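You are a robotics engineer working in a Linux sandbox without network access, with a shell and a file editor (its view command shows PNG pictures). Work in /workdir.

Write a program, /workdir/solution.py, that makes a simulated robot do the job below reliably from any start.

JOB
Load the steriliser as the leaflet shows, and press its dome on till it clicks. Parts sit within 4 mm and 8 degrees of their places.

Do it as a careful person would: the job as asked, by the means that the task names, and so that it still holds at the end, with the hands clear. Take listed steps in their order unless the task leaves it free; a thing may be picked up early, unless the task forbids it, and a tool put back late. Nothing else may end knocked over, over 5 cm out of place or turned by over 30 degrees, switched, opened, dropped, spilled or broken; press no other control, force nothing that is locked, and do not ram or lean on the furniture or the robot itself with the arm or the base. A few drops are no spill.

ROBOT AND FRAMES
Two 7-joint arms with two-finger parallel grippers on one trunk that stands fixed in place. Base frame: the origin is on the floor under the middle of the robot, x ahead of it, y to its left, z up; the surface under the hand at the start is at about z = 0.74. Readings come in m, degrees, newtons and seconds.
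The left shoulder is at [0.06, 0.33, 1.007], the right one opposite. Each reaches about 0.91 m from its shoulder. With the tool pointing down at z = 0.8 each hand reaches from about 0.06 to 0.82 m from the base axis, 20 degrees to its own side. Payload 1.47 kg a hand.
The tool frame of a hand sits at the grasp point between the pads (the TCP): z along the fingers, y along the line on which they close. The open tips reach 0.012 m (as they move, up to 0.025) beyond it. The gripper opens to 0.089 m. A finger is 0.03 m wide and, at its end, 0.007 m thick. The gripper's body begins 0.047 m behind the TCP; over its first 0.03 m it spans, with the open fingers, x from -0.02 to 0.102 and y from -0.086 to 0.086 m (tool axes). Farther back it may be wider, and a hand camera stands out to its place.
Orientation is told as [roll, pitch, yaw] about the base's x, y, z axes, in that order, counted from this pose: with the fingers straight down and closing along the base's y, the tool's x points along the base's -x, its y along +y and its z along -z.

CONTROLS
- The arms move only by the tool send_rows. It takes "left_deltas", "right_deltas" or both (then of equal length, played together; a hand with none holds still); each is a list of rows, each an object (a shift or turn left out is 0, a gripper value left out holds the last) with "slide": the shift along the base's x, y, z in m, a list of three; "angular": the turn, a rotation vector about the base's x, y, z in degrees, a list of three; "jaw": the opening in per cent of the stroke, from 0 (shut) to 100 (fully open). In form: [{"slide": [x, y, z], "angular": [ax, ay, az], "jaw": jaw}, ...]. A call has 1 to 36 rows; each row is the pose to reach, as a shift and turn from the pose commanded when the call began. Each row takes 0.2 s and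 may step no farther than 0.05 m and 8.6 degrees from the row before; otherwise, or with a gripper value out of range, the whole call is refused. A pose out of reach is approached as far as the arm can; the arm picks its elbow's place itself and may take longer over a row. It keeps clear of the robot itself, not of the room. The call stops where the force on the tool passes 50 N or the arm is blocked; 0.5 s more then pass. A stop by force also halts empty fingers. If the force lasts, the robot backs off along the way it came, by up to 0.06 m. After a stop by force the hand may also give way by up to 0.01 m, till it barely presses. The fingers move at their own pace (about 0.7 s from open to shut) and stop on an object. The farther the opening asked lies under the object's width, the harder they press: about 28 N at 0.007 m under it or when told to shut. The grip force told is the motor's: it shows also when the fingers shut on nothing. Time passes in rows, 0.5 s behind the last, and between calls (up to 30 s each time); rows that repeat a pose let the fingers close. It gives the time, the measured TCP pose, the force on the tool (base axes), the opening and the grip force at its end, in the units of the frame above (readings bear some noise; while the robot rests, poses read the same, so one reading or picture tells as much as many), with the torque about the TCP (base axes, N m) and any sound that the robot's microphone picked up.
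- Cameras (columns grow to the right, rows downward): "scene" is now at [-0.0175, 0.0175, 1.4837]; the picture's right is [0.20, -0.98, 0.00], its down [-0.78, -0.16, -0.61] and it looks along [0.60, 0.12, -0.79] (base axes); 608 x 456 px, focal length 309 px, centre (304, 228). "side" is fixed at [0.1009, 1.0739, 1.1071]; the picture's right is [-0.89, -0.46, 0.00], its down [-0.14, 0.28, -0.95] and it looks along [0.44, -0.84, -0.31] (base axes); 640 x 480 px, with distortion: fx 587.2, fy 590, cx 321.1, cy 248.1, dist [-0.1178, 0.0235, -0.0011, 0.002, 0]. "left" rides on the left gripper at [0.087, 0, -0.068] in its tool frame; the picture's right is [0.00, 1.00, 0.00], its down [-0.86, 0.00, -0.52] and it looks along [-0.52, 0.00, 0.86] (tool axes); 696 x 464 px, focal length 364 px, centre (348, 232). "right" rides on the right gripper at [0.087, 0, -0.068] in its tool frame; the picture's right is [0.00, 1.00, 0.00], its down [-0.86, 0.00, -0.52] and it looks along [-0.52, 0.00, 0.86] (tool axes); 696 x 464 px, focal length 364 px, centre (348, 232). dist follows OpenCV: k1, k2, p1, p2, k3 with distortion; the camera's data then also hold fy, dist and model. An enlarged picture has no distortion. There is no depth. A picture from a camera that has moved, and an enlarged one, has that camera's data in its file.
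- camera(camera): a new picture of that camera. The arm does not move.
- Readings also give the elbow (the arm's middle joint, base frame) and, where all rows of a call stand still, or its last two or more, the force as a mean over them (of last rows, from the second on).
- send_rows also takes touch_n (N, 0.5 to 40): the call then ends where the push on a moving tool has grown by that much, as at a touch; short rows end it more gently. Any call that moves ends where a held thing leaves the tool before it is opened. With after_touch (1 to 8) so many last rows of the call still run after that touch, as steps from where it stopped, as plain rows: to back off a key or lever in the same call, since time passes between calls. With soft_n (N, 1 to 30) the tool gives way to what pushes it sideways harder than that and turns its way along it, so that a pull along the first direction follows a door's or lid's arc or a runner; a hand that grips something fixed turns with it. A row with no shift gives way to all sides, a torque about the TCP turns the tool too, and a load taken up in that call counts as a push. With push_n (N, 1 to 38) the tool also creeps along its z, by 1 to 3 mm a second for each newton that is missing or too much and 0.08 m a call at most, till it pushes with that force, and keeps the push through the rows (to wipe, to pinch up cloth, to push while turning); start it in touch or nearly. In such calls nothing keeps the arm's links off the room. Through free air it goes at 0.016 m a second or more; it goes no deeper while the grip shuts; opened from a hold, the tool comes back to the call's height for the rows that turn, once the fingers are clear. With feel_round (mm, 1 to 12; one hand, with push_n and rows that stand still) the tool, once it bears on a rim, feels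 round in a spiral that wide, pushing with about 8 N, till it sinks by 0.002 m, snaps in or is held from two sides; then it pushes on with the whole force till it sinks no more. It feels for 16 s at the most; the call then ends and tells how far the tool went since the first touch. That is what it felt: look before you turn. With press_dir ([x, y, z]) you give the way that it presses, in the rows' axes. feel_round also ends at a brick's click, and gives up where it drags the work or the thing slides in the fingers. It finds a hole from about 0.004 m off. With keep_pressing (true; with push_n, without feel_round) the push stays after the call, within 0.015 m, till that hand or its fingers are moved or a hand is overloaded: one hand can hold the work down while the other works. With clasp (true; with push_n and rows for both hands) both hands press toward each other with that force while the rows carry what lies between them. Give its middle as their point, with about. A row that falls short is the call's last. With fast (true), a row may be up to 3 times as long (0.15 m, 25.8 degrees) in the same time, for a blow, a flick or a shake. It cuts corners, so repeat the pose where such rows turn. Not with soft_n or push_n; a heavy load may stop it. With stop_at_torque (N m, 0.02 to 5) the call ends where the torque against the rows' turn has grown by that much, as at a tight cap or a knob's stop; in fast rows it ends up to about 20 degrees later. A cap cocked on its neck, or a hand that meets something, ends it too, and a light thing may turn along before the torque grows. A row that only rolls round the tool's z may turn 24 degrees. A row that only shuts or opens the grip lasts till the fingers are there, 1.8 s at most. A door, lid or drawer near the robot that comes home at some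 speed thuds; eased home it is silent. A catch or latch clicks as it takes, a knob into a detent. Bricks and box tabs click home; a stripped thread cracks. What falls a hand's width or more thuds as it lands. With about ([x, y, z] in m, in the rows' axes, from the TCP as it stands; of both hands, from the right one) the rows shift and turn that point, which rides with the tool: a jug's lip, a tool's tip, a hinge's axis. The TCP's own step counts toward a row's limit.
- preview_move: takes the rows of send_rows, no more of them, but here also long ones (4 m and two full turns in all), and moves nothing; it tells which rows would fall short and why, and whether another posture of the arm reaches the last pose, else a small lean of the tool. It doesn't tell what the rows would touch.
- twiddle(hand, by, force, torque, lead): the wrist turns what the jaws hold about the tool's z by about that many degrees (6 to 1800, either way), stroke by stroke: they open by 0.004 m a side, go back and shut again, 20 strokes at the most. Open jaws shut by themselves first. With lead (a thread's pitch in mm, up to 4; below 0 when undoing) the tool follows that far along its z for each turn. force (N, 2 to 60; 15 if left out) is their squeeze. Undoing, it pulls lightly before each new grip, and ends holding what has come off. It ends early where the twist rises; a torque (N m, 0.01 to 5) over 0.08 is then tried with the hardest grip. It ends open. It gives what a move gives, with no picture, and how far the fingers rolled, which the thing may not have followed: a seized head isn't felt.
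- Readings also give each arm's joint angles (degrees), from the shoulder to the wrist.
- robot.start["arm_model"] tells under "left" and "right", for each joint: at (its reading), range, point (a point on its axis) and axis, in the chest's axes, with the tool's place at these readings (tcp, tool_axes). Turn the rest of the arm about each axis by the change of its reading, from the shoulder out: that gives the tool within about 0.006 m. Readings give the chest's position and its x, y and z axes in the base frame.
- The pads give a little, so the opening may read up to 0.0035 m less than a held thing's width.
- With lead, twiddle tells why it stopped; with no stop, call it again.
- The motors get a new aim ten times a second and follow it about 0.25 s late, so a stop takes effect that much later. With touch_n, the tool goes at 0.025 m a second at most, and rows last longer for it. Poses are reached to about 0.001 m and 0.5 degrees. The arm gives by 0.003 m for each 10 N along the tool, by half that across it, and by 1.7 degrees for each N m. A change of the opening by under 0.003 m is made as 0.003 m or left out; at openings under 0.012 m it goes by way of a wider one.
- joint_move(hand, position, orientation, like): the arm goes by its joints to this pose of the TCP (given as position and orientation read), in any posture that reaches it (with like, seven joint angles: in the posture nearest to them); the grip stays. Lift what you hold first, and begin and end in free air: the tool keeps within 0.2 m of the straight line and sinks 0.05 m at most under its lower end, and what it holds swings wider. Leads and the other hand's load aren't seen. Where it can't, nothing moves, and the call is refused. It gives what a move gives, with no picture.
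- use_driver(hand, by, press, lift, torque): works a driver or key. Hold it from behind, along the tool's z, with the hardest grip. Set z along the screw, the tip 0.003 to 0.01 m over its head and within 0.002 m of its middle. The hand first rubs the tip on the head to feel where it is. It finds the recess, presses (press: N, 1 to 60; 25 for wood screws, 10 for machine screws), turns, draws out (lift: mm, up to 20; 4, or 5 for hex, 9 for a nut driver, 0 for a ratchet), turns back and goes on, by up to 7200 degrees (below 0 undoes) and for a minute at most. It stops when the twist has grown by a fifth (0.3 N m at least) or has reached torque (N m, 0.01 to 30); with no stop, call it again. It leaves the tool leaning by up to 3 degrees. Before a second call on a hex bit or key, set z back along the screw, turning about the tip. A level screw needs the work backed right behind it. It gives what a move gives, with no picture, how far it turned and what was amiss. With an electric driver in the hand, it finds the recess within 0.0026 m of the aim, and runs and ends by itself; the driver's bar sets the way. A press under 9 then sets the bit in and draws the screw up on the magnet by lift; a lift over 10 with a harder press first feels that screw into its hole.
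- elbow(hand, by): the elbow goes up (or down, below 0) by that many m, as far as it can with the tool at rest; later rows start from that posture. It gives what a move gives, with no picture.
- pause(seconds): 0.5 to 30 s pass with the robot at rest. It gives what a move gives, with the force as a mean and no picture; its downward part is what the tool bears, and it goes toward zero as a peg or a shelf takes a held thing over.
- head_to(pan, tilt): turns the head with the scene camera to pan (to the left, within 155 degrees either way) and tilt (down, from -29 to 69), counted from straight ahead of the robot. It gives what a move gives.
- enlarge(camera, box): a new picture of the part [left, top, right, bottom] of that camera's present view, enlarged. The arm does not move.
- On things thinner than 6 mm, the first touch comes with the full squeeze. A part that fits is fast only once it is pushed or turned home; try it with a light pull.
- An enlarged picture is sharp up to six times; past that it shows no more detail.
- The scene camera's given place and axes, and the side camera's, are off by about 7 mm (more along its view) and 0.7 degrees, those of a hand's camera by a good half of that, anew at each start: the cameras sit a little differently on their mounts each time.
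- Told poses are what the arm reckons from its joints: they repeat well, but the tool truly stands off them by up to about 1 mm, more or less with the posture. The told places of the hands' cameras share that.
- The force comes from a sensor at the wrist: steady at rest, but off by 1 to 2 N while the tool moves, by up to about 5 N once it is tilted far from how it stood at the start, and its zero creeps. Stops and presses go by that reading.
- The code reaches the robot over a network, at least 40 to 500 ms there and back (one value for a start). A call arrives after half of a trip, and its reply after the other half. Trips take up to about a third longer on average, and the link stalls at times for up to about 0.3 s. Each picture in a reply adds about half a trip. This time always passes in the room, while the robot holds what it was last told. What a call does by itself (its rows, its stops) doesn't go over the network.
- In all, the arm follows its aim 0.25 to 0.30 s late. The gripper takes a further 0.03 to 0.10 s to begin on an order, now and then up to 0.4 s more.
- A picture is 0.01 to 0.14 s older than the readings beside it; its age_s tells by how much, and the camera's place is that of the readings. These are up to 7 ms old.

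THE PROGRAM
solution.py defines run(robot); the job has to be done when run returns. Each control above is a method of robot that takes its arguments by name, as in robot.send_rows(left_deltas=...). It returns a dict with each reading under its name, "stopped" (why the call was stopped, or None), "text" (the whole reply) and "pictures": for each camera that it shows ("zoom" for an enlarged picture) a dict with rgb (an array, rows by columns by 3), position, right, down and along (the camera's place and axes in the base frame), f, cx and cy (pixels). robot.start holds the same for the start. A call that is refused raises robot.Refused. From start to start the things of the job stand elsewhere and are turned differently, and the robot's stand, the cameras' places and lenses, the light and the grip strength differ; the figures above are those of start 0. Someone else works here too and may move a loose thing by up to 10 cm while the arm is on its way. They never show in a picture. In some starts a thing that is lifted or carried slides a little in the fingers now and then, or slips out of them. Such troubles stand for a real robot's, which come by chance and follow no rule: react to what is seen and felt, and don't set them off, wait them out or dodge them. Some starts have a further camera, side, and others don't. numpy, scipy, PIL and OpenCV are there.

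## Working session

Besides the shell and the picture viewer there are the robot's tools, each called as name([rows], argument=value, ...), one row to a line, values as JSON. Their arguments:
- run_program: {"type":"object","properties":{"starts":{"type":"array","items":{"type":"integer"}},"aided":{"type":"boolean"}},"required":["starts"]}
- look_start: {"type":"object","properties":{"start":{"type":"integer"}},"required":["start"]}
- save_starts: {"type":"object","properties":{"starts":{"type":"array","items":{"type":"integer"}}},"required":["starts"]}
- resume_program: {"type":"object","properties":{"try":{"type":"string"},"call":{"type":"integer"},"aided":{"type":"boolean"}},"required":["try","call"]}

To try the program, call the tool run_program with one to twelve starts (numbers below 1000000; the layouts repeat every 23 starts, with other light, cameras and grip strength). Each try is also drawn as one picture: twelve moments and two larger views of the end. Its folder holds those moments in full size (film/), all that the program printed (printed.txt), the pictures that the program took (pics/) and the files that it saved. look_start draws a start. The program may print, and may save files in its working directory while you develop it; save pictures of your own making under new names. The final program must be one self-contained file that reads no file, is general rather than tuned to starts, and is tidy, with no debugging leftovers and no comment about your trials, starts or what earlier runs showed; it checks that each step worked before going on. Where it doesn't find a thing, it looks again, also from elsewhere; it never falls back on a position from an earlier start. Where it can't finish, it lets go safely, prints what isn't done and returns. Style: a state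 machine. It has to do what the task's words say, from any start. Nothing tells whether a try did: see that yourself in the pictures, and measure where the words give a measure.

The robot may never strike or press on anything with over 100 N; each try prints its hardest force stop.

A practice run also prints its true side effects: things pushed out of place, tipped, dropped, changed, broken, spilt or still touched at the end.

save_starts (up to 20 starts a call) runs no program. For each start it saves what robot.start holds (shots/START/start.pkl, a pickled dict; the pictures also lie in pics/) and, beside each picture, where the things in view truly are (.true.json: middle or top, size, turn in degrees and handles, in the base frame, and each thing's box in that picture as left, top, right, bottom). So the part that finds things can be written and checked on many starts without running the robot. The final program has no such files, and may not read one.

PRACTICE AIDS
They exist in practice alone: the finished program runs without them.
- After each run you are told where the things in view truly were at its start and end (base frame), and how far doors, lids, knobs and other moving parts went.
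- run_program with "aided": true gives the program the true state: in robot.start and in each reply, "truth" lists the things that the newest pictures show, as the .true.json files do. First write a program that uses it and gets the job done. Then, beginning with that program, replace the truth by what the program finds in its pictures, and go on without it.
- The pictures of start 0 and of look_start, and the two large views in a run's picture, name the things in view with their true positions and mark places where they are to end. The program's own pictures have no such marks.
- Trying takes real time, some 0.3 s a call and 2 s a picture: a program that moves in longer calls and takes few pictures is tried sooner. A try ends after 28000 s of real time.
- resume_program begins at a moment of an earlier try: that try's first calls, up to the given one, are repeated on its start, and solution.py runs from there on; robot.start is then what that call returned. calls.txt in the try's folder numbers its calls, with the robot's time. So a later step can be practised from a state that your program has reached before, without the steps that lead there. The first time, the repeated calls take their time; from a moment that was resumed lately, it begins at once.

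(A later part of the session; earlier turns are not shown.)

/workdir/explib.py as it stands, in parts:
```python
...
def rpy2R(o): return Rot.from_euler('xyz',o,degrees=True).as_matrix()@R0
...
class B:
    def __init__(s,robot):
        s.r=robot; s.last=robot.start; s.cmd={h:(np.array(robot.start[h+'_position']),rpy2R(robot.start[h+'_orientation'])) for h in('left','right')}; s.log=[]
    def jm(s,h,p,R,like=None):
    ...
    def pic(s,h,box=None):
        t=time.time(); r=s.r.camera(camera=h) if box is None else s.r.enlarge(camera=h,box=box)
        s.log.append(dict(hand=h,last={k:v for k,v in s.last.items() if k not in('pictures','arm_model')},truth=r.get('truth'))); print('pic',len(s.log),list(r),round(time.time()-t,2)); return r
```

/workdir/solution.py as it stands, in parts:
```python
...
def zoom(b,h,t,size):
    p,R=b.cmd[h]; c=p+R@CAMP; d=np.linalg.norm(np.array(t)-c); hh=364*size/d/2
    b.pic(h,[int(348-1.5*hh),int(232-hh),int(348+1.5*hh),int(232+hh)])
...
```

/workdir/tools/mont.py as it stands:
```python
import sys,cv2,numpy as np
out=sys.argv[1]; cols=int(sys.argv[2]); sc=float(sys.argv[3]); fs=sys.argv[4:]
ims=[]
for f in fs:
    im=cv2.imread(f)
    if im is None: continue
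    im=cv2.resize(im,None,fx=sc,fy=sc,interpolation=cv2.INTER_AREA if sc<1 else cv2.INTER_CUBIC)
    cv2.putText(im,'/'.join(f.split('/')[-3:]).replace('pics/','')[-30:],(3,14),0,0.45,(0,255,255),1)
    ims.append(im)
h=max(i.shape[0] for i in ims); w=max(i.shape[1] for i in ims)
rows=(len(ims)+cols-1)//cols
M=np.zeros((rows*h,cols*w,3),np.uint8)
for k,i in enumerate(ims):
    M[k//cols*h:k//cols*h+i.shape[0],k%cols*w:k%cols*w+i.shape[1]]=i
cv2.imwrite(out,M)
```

```bash
cd /workdir; grep -v '^$' runs/004_start0/printed.txt | grep -v '^pic' | cut -c1-140 | tail -42; P=runs/004_start0/pics; ls $P | grep png | tr '\n' ' '; python3 tools/mont.py tmp/m.png 3 0.9 $(ls $P/*zoom.png | sed -n '8,16p')
```

```text
jm right [ 0.3  -0.45  1.15] [0.2998, -0.4505, 1.1504] [59.2, -62.5, -34.4, 115.1, -34.5, 117.8, -156.2] None 2.0 1.19
jm left [0.616 0.5   0.942] [0.6159, 0.4996, 0.9418] [-76.0, 13.7, 59.3, 124.4, -35.3, 20.3, 29.4] None 5.3 1.87
jm left [0.652 0.513 0.946] [0.6517, 0.5124, 0.9459] [-25.2, 23.1, 15.9, 94.7, -28.6, 55.9, 73.9] None 7.3 1.08
jm left [0.626 0.558 0.939] [0.6262, 0.5579, 0.9395] [-17.0, 29.7, -4.2, 81.2, -3.0, 70.1, 100.7] None 8.8 0.78
jm left [0.637 0.522 0.945] [0.6366, 0.5217, 0.9444] [-48.3, 19.6, 27.2, 104.2, 16.2, 44.3, -63.9] None 12.9 2.39
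jm left [0.652 0.461 0.939] [0.6517, 0.4621, 0.9385] [-36.4, 32.1, 29.8, 82.0, -11.0, 70.8, -96.8] None 14.5 0.92
jm left [0.596 0.481 0.966] [0.5959, 0.4807, 0.9658] [-69.2, 52.8, 84.3, 85.6, -48.9, 91.8, -136.3] None 16.6 1.26
jm left [0.616 0.5   1.062] [0.6156, 0.5005, 1.062] [-112.9, -37.6, 79.7, 111.7, 53.5, 51.0, -31.1] None 19.7 1.82
jm left [0.385 0.416 0.915] [0.3847, 0.4159, 0.9159] [17.0, -27.6, -6.7, 160.5, 117.7, -24.2, 83.3] None 23.1 2.23
jm left [0.406 0.655 0.915] [0.4054, 0.6547, 0.915] [-53.3, 5.0, -5.4, 125.8, 47.5, 59.1, 62.2] None 25.7 1.68
jm left [0.476 0.141 0.936] [0.4759, 0.1405, 0.9361] [22.4, 24.8, 19.8, 94.1, -31.9, 98.4, -31.3] None 28.5 1.68
jm left [0.47  0.063 0.926] [0.4698, 0.0637, 0.9261] [42.3, 37.6, 0.7, 73.6, -19.0, 106.6, -25.9] None 29.9 0.82
jm left [0.378 0.637 0.962] [0.3786, 0.6374, 0.9625] [-26.7, -17.7, -24.3, 142.3, 27.2, 37.3, -70.6] None 32.3 1.59
jm left [0.314 0.238 0.947] [0.3138, 0.2375, 0.9474] [64.2, -33.3, -11.6, 154.4, 137.2, -47.5, -99.8] None 35.5 2.07
jm left [0.425 0.022 0.916] [0.4247, 0.0223, 0.916] [63.5, 27.5, -15.2, 91.6, -16.5, 90.3, -37.6] None 39.5 2.35
jm left [0.389 0.264 0.973] [0.3892, 0.264, 0.9735] [29.6, -51.4, -15.8, 165.3, -33.1, 39.7, 37.4] None 42.0 1.72
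jm left [0.456 0.065 0.951] [0.4561, 0.0659, 0.9513] [25.2, -10.8, 13.0, 139.7, -32.7, 30.7, 63.9] None 44.5 1.5
jm left [ 0.459 -0.045  0.957] [0.4593, -0.0441, 0.9574] [69.1, 23.9, -28.3, 89.2, 2.9, 76.8, 131.5] None 46.8 1.41
jm left [0.599 0.176 1.007] [0.5987, 0.1758, 1.0068] [32.4, -1.6, -14.4, 123.1, -18.2, 30.9, 31.4] None 50.4 2.23
jm left [0.494 0.418 0.915] [0.4942, 0.4172, 0.9149] [-22.4, -1.6, -4.2, 133.1, 45.8, 56.1, 64.5] None 52.6 1.33
jm left [0.61  0.203 0.915] [0.6102, 0.2019, 0.9144] [-2.4, 17.1, 8.9, 107.9, 26.1, 51.7, 90.3] None 54.1 0.93
jm left [0.536 0.1   0.958] [0.5361, 0.0992, 0.9578] [12.7, -0.2, 4.2, 128.8, 57.9, 39.0, 84.2] None 55.6 0.96
jm left [0.39  0.35  0.997] [0.3899, 0.3496, 0.997] [9.1, -55.3, -13.7, 164.5, -16.0, 40.4, 7.7] None 58.1 1.43
jm left [0.341 0.61  0.97 ] [0.3409, 0.6103, 0.9697] [4.7, -20.7, -38.3, 133.5, -30.2, 65.2, -81.2] None 60.8 1.5
100 0.0887 0.0 61.7
75 0.0669 0.1 63.0
55 0.0488 0.1 64.3
45 0.0401 0.1 65.6
25 0.022 0.0 66.9
10 0.008 0.1 68.2
0 0.0 22.4 69.5
jm left [0.341 0.61  0.97 ] [0.3406, 0.6102, 0.9696] [-61.6, -17.5, 22.1, 134.9, -9.1, 58.6, -8.3] None 72.0 1.59
000_left.png 000_right.png 000_scene.png 000_side.png 004_zoom.png 006_zoom.png 008_zoom.png 011_zoom.png 013_zoom.png 015_zoom.png 018_zoom.png 020_zoom.png 023_zoom.png 025_zoom.png 027_zoom.png 030_zoom.png 032_zoom.png 035_zoom.png 037_zoom.png 040_zoom.png 042_zoom.png 045_zoom.png 047_zoom.png 049_zoom.png 052_zoom.png 054_zoom.png 058_zoom.png 059_left.png 061_zoom.png 062_left.png 064_zoom.png 065_left.png 067_zoom.png 068_left.png 071_zoom.png 072_left.png 074_zoom.png 075_left.png 077_zoom.png 078_left.png 081_zoom.png 082_side.png 
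```

View /workdir/tmp/m.png

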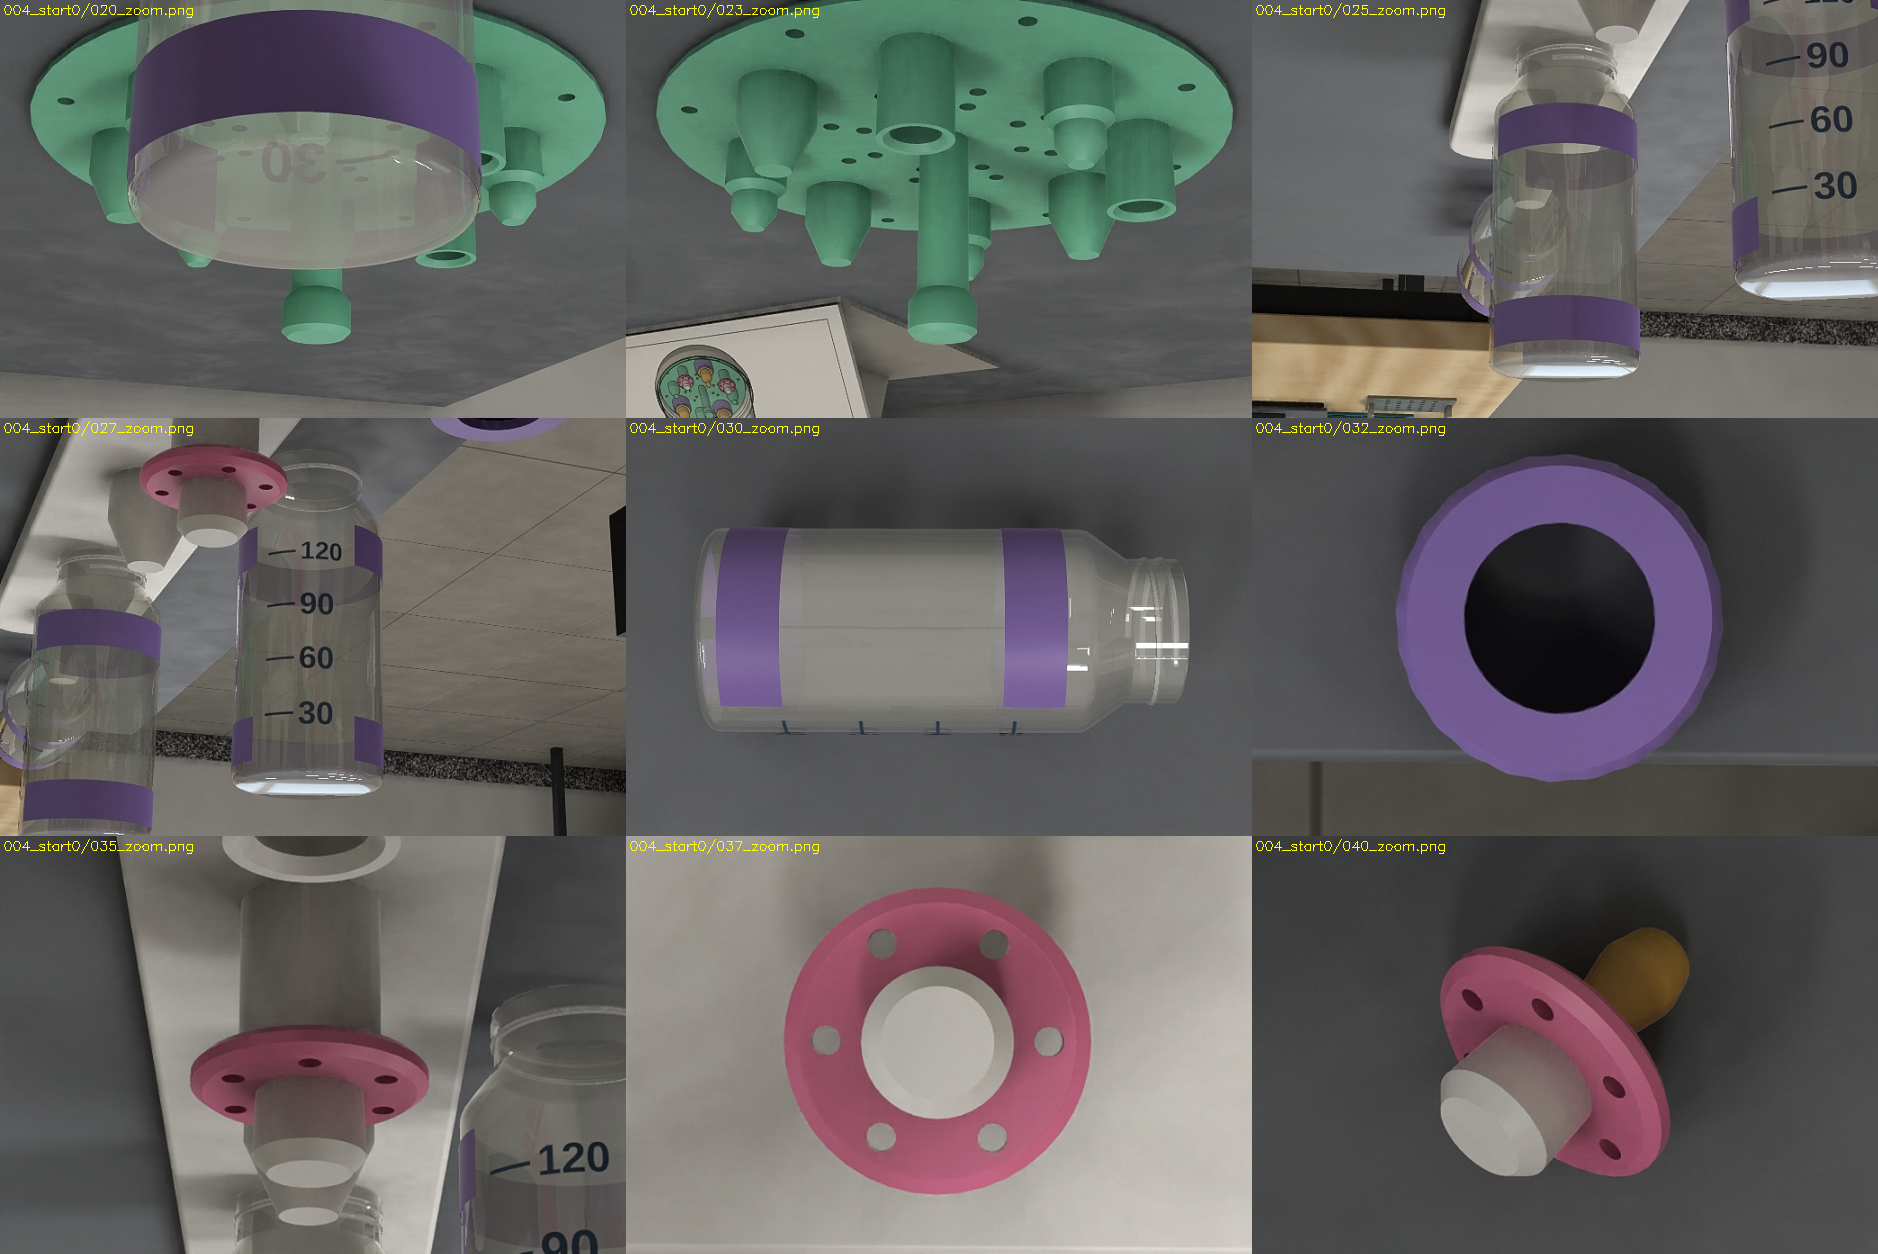

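```bash
cd /workdir; P=runs/004_start0/pics; python3 tools/mont.py tmp/m.png 3 0.9 $P/{042,045,047,049,052,054,058,077,081}_zoom.png
```

```text
(no output)
```

View /workdir/tmp/m.png

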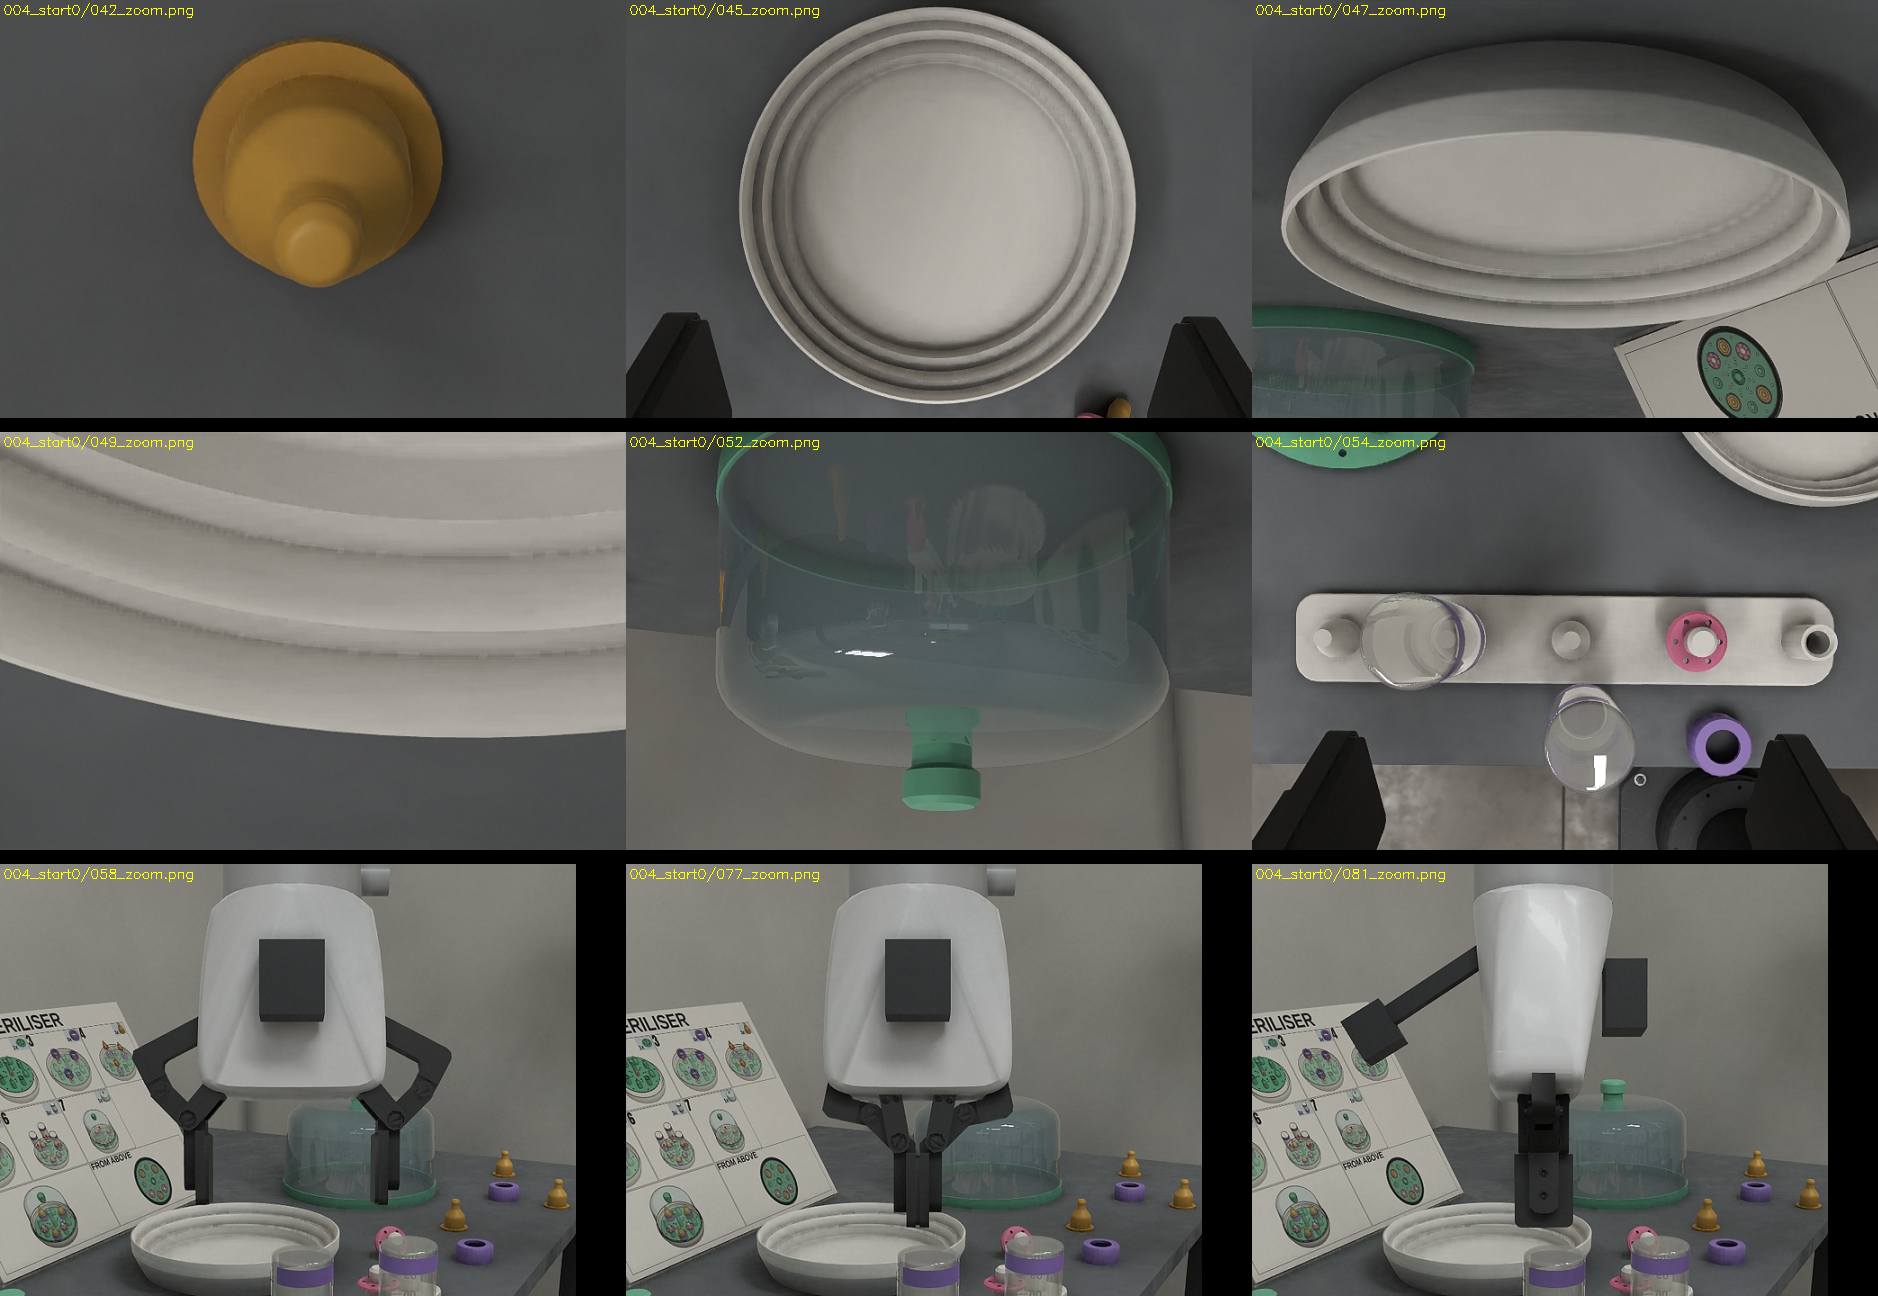

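```bash
cd /workdir; cat > tools/calib0.py <<'EOF'
import sys; sys.path.insert(0,'/workdir')
from explib import *
import json,glob,cv2
from scipy.optimize import least_squares
def load(f):
    j=json.load(open(f.replace('.png','.json'))); j['bgr']=cv2.imread(f)
    j['C']=np.column_stack([j['right'],j['down'],j['along']]); j['P']=np.array(j['position']); return j
def cam(j,he):
    return j['P']+j['C']@he[:3], j['C']@Rot.from_rotvec(he[3:6]).as_matrix()
def proj(j,X,he):
    P,C=cam(j,he); x=(X-P)@C; return np.stack([j['cx']+j['f']*x[...,0]/x[...,2],j['cy']+j['f']*x[...,1]/x[...,2]],-1)
def back(j,uv,z,he):
    P,C=cam(j,he); uv=np.atleast_2d(uv); d=np.c_[(uv[:,0]-j['cx'])/j['f'],(uv[:,1]-j['cy'])/j['f'],np.ones(len(uv))]@C.T
    return P+d*((z-P[2])/d[:,2])[:,None]
def holes(j):
    im=j['bgr'].astype(float); g=im[...,1]-im[...,2]
    m=(g>12).astype(np.uint8); n,l,st,c=cv2.connectedComponentsWithStats(1-m,connectivity=4); out=[]
    for i in range(1,n):
        if 25<st[i,4]<200 and st[i,4]>0.65*st[i,2]*st[i,3]:
            x,y,w,h=st[i,:4]; p=im[y-3:y+h+3,x-3:x+w+3,1]
            if p.size==0: continue
            bg=np.median(np.r_[p[0],p[-1],p[:,0],p[:,-1]]); wgt=np.clip((bg-p)/bg-0.12,0,0.25)
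            yy,xx=np.mgrid[:p.shape[0],:p.shape[1]]
            out.append([x-3+(wgt*xx).sum()/wgt.sum()+.5,y-3+(wgt*yy).sum()/wgt.sum()+.5])
    return np.array(out)
if __name__=='__main__':
    fs=sorted(glob.glob('runs/004_start0/pics/*zoom.png')); J=[load(f) for f in fs[:7]+[fs[8]]]
    obs=[]
    for j in J:
        H=holes(j); X=back(j,H,0.744,np.zeros(6))[:,:2]-[0.652,0.513]
        r=np.hypot(*X.T); a=np.degrees(np.arctan2(X[:,1],X[:,0]))+158
        print(j['f'],j['cx'],j['cy'],len(H),np.round(np.sort(r)*1000))
        obs.append(H)
    def model(p):
        a=np.radians(p[9]+22.5+45*np.arange(8))
        return np.array([[p[6]+r*np.cos(t),p[7]+r*np.sin(t),p[8]] for r in p[10:13] for t in a])
    p=np.r_[np.zeros(6),0.652,0.513,0.744,-158,0.031,0.044,0.094]
    for it in range(4):
        M=model(p); asg=[]
        for j,H in zip(J,obs):
            d=np.linalg.norm(proj(j,M,p[:6])[None]-H[:,None],axis=2); k=d.argmin(1); ok=d.min(1)<(12 if it<2 else 3); asg.append((H[ok],k[ok]))
        def res(p):
            M=model(p); return np.concatenate([(proj(j,M[k],p[:6])-H).ravel() for j,(H,k) in zip(J,asg)])
        s=least_squares(res,p,x_scale=[1e-3]*9+[1]+[1e-3]*3); p=s.x
        print(np.round(p,5),np.sqrt(np.mean(s.fun**2)),len(s.fun))
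    M=model(p)
    for j,(H,k) in zip(J,asg): e=proj(j,M[k],p[:6])-H; print(len(H),e.mean(0).round(2),e.std(0).round(2))
    np.save('tmp/he004.npy',p)
EOF
python3 tools/calib0.py
```

```text
604.8 348.8 232.8 24 [30. 30. 30. 30. 30. 30. 30. 30. 41. 42. 42. 42. 42. 42. 42. 42. 91. 91.
 91. 92. 92. 92. 92. 92.]
604.8 348.8 232.8 22 [29. 29. 30. 30. 31. 31. 41. 41. 41. 42. 42. 42. 43. 43. 91. 91. 91. 92.
 92. 92. 92. 92.]
604.8 348.8 232.8 16 [29. 29. 29. 30. 31. 31. 31. 40. 41. 42. 43. 43. 43. 92. 93. 93.]
604.8 348.8 232.8 24 [29. 29. 30. 30. 30. 30. 30. 30. 41. 41. 42. 42. 42. 42. 42. 42. 91. 91.
 91. 91. 92. 92. 92. 92.]
604.8 348.8 232.8 19 [28. 29. 30. 30. 31. 31. 31. 40. 41. 42. 42. 43. 43. 43. 91. 92. 92. 92.
 93.]
665.1 348.9 232.9 17 [28. 29. 29. 30. 31. 32. 32. 41. 41. 42. 43. 43. 44. 92. 92. 93. 93.]
847.5 349.2 233.2 24 [29. 29. 29. 30. 30. 30. 30. 31. 41. 41. 41. 42. 42. 42. 42. 43. 91. 91.
 91. 92. 92. 92. 92. 92.]Traceback (most recent call last):
  File "/workdir/tools/calib0.py", line 30, in <module>
    H=holes(j); X=back(j,H,0.744,np.zeros(6))[:,:2]-[0.652,0.513]
                  ~~~~^^^^^^^^^^^^^^^^^^^^^^^
  File "/workdir/tools/calib0.py", line 13, in back
    P,C=cam(j,he); uv=np.atleast_2d(uv); d=np.c_[(uv[:,0]-j['cx'])/j['f'],(uv[:,1]-j['cy'])/j['f'],np.ones(len(uv))]@C.T
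                                                  ~~^^^^^
IndexError: index 0 is out of bounds for axis 1 with size 0
```

```bash
cd /workdir; sed -i 's/fs\[:7\]+\[fs\[8\]\]/fs[:7]/; s/0.031,0.044,0.094/0.030,0.042,0.092/; /print(j\[.f.\]/d' tools/calib0.py; python3 tools/calib0.py
```

```text
[ 1.9000000e-03  1.2700000e-03 -2.4800000e-03  1.3500000e-03
 -6.1300000e-03  1.4750000e-02  6.5105000e-01  5.1283000e-01
  7.4415000e-01 -1.5899826e+02  3.0090000e-02  4.2140000e-02
  9.2270000e-02] 0.1795037680539079 292
[ 1.9000000e-03  1.2700000e-03 -2.4800000e-03  1.3500000e-03
 -6.1300000e-03  1.4750000e-02  6.5105000e-01  5.1283000e-01
  7.4415000e-01 -1.5899826e+02  3.0090000e-02  4.2140000e-02
  9.2270000e-02] 0.17950376805390433 292
[ 1.9000000e-03  1.2700000e-03 -2.4800000e-03  1.3500000e-03
 -6.1300000e-03  1.4750000e-02  6.5105000e-01  5.1283000e-01
  7.4415000e-01 -1.5899826e+02  3.0090000e-02  4.2140000e-02
  9.2270000e-02] 0.1795037680539043 292
[ 1.9000000e-03  1.2700000e-03 -2.4800000e-03  1.3500000e-03
 -6.1300000e-03  1.4750000e-02  6.5105000e-01  5.1283000e-01
  7.4415000e-01 -1.5899826e+02  3.0090000e-02  4.2140000e-02
  9.2270000e-02] 0.17950376805389123 292
24 [0.2  0.01] [0.15 0.12]
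22 [-0.1  -0.03] [0.11 0.08]
16 [-0.07 -0.25] [0.13 0.17]
24 [0.11 0.07] [0.08 0.07]
19 [-0.06 -0.03] [0.08 0.14]
17 [-0.08  0.27] [0.1  0.19]
24 [-0.05 -0.06] [0.19 0.17]
```

```bash
cd /workdir; cat > tools/rect.py <<'EOF'
import sys; sys.path.insert(0,'/workdir/tools')
from calib0 import *
def rect(f,he,c,rmax,z0,z1,px,axis=(0,0,1),grid=5,zbase=0.74,prof=None):
    j=load(f); P,C=cam(j,he); axis=np.array(axis,float); c=np.array([*c,zbase]) if len(c)==2 else np.array(c)
    v=c-P; u=np.cross(v,axis); u/=np.linalg.norm(u)
    rs=np.arange(-rmax,rmax,1/px); zs=np.arange(z1,z0,-1/px)
    X=c+rs[None,:,None]*u/1000+zs[:,None,None]*axis/1000
    uv=proj(j,X,he).astype(np.float32)-0.5
    im=cv2.remap(j['bgr'],uv[...,0],uv[...,1],cv2.INTER_CUBIC); im=np.clip(im*1.35,0,255).astype(np.uint8); ov=im.copy()
    for r in range(-int(rmax//grid)*grid,int(rmax),grid):
        x=int(round((r+rmax)*px)); cv2.line(ov,(x,0),(x,im.shape[0]),(0,255,255),1)
        if r%(2*grid)==0: cv2.putText(im,str(r),(x+2,12),0,0.4,(255,255,255),1)
    for z in range(int(z0//grid)*grid,int(z1),grid):
        y=int(round((z1-z)*px)); cv2.line(ov,(0,y),(im.shape[1],y),(0,255,255),1); cv2.putText(im,str(z),(2,y-2),0,0.4,(255,255,255),1)
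    return cv2.addWeighted(im,0.75,ov,0.25,0)
def hcat(ims):
    h=max(i.shape[0] for i in ims); return np.hstack([np.pad(i,((0,h-i.shape[0]),(0,4),(0,0))) for i in ims])
def vcat(ims):
    w=max(i.shape[1] for i in ims); return np.vstack([np.pad(i,((0,4),(0,w-i.shape[1]),(0,0))) for i in ims])
EOF
python3 - <<'EOF'
import sys; sys.path.insert(0,'/workdir/tools')
from rect import *
p=np.load('tmp/he004.npy'); he=p[:6]; P='runs/004_start0/pics/%03d_zoom.png'
j=load(P%4)
# tube mouths & tips from the top view
def st(k,r=0.071): a=np.radians(p[9]+45*k); return p[6:8]+r*np.array([np.cos(a),np.sin(a)])
ims=[]
for k,f in((6,23),(7,23),(0,23)):
    ims.append(rect(P%f,he,st(k),20,-3,47,9))
ims.append(rect(P%23,he,p[6:8],20,35,85,9))
top=rect(P%4,he,[*p[6:8],0.744],110,-110,110,4,axis=(np.cos(np.radians(p[9])),np.sin(np.radians(p[9])),0),grid=10)
cv2.imwrite('tmp/m.png',vcat([hcat(ims),top]))
EOF
```

```text
(no output)
```

View /workdir/tmp/m.png

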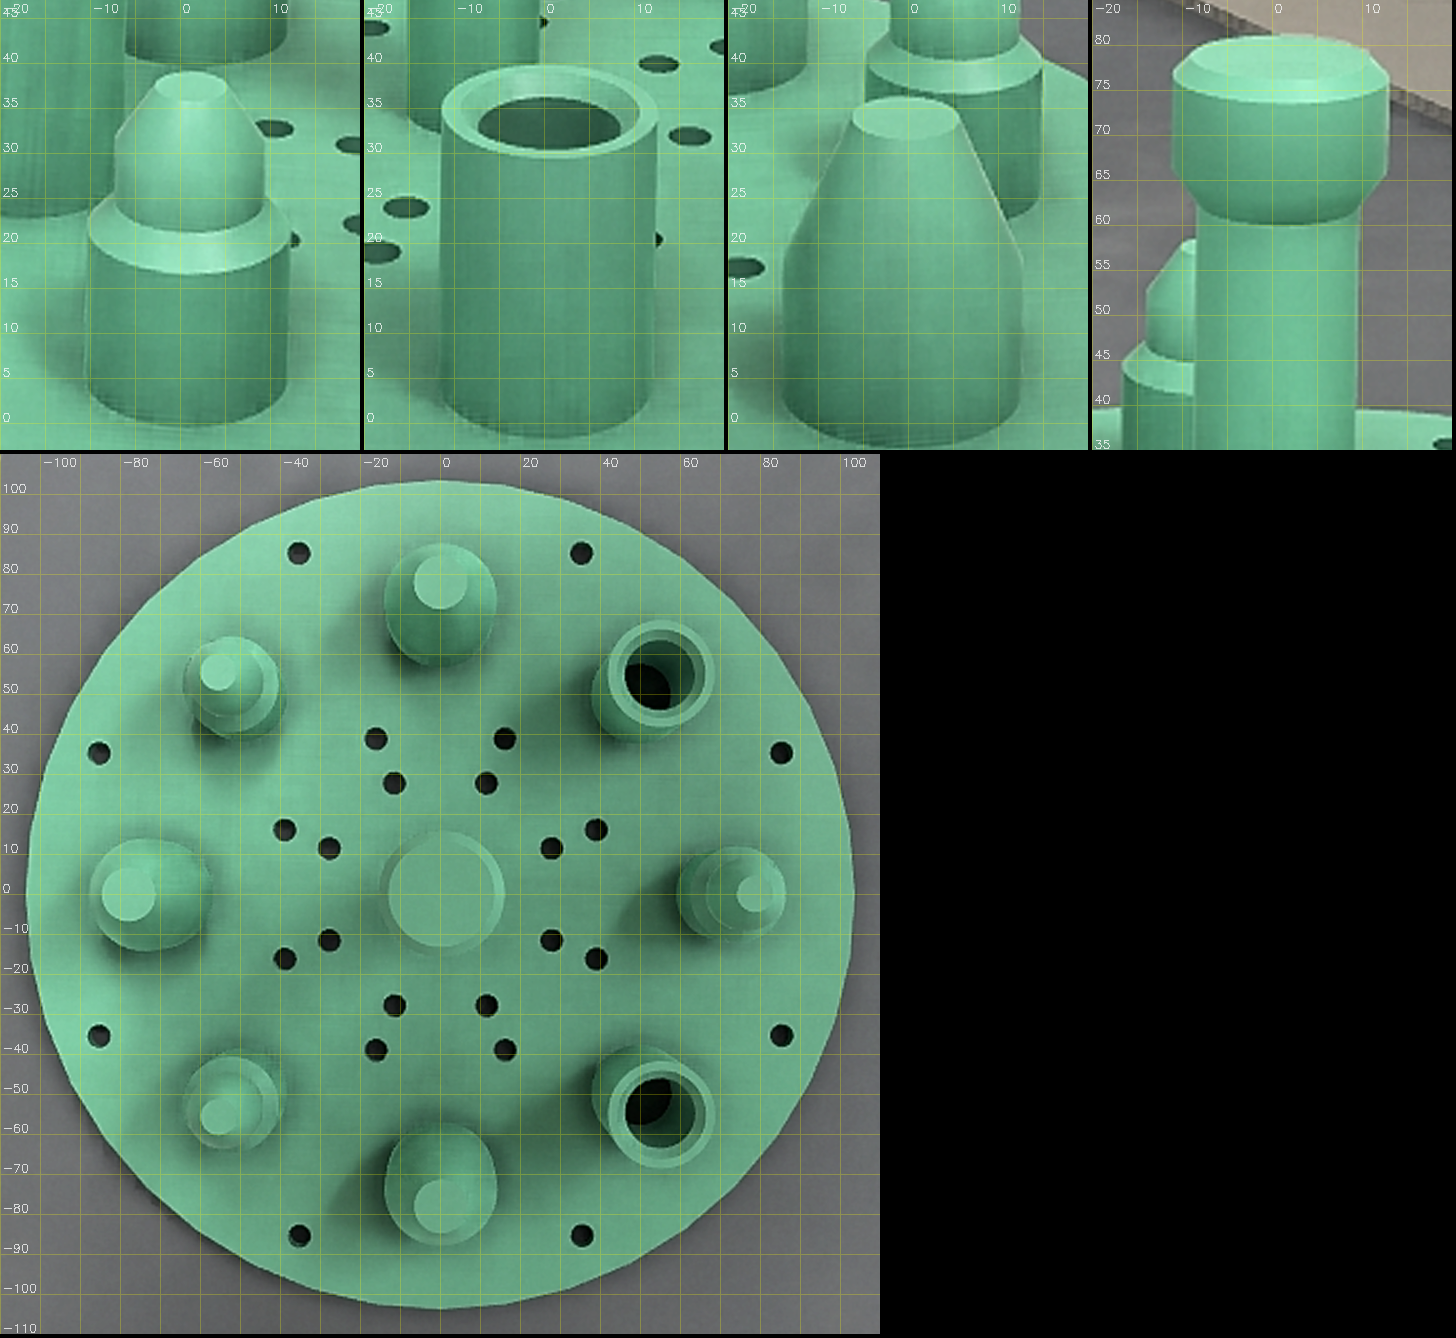

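```bash
cd /workdir; python3 - <<'EOF'
import sys; sys.path.insert(0,'/workdir/tools')
from rect import *
p=np.load('tmp/he004.npy'); he=p[:6]; P='runs/004_start0/pics/%03d_zoom.png'
a=rect(P%30,he,[0.414,0.637,0.7645],30,-62,62,6,axis=(1,0,0))
b=rect(P%35,he,[0.425,0.264],25,25,70,10)
c=rect(P%52,he,[0.646,-0.201],25,110,170,8)
t=np.radians(59); 
d=rect(P%32,he,[0.350,0.238,0.7595],25,-25,25,8,axis=(1,0,0))
e=rect(P%47,he,[0.634,0.176],125,-5,60,6)
cv2.imwrite('tmp/m.png',vcat([hcat([a,b,c,d]),e]))
EOF
```

```text
(no output)
```

View /workdir/tmp/m.png

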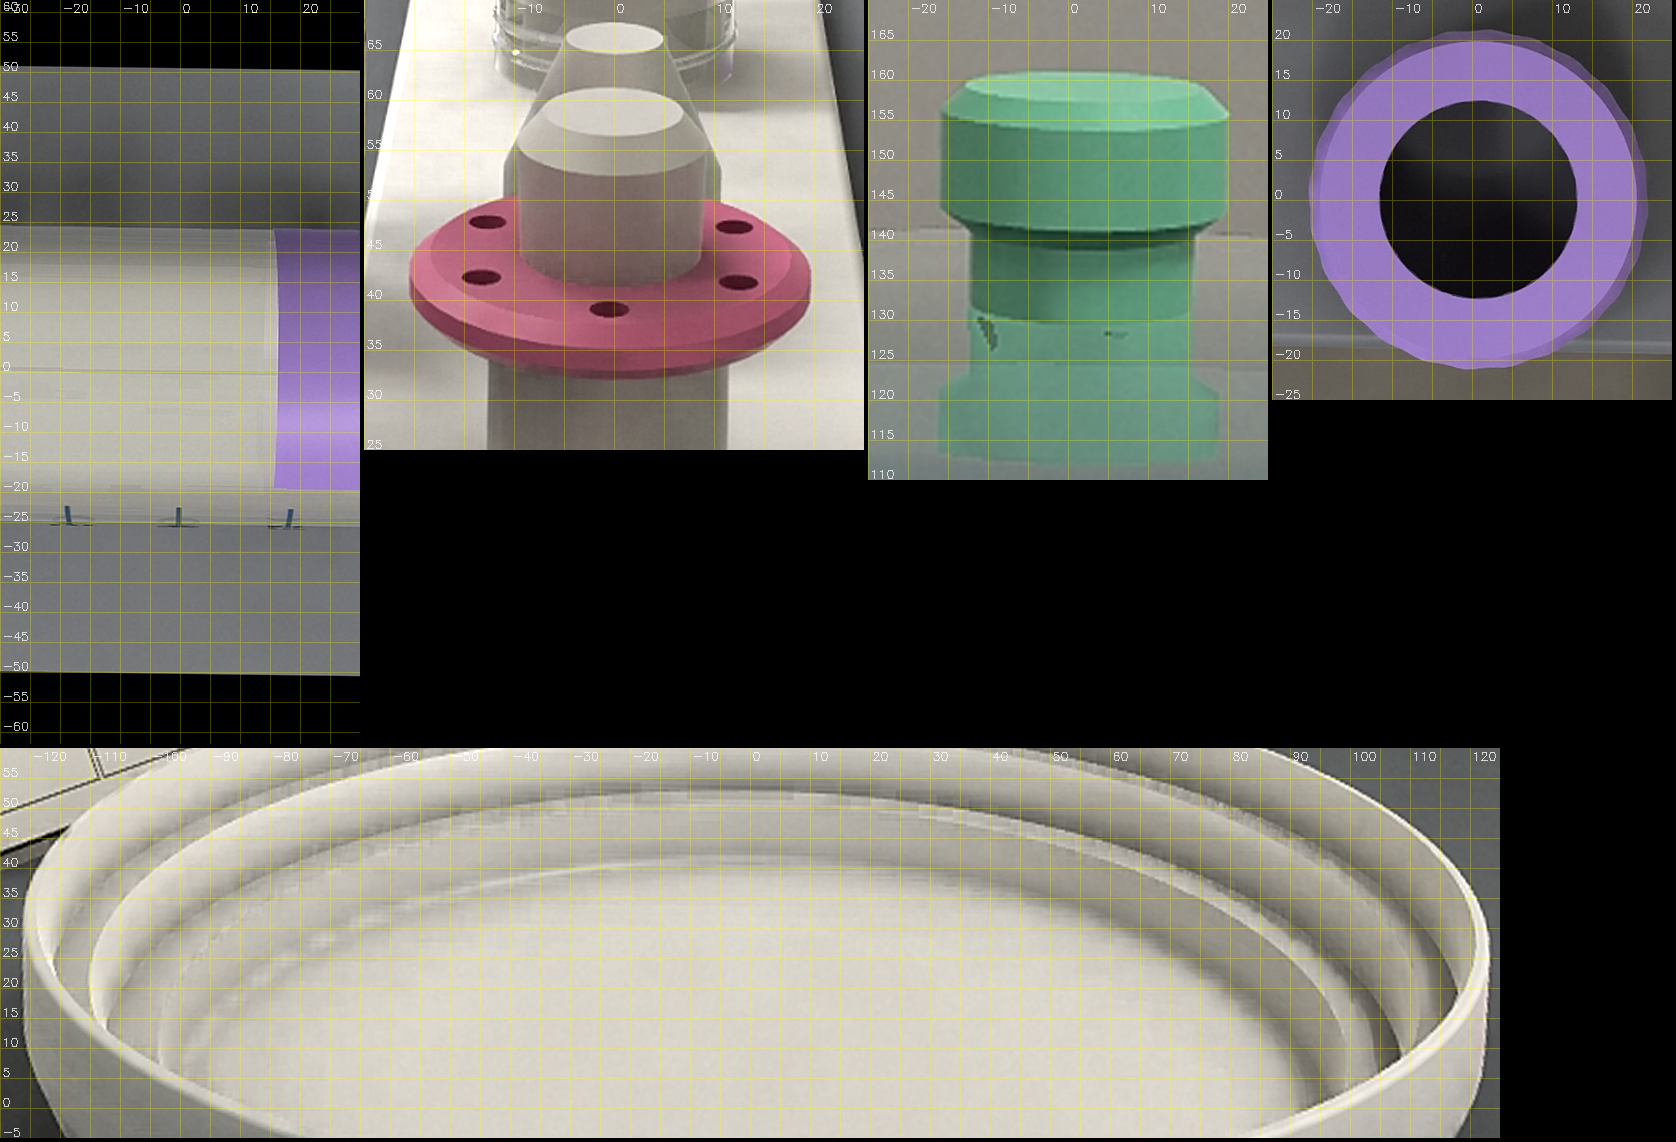

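```bash
cd /workdir; cat explib.py > solution.py; cat >> solution.py <<'EOF'
def szoom(b,robot,t,size):
    s=robot.start['pictures']['side']; x=(np.array(t)-s['position'])@np.column_stack([s['right'],s['down'],s['along']])
    u,v=x[0]/x[2],x[1]/x[2]; k=1+s['dist'][0]*(u*u+v*v); u=s['cx']+s['f']*u*k; v=s['cy']+s['f']*v*k; hh=max(40,s['f']*size/x[2]/2)
    b.pic('side',[int(u-hh*4/3),int(v-hh),int(u+hh*4/3),int(v+hh)])
def run(robot):
    b=B(robot)
    for t in robot.start['truth']:
        if t['name'] in('soother',) or (t['name'] in('latex teat','bottle collar') and t['centre'][1]>-0.05) or 'base' in t['name'] or 'dome' in t['name']:
            print(t); szoom(b,robot,t['centre'],max(t['size'])*1.2)
    for bx in([0,0,696,464],[174,116,522,348],[261,174,435,290],[290,194,404,270]):
        pass
    print('\n'*3000)
EOF
python3 - <<'EOF'
import sys; sys.path.insert(0,'/workdir/tools')
from rect import *
p=np.load('tmp/he004.npy'); he=p[:6]; P='runs/004_start0/pics/%03d_zoom.png'
a=rect(P%30,he,[0.414,0.637,0.7645],30,-62,62,6,axis=(0,1,0))
L=pickle.load(open('runs/004_start0/log.pkl','rb'))
ims=[a]
for f,li in((58,22),(67,28),(81,36)):
    l=L[li]['last']; R=rpy2R(l['left_orientation']); print(l['left_grip_width'],L[li]['hand'])
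    ims.append(rect(P%f,np.zeros(6),l['left_position'],110 if f==81 else 90,-35,165,3.5,axis=-R[:,2],grid=10))
cv2.imwrite('tmp/m.png',vcat([hcat(ims[:3]),ims[3]]))
EOF
```

```text
0.0887 side
0.0401 side
0.0 side
```

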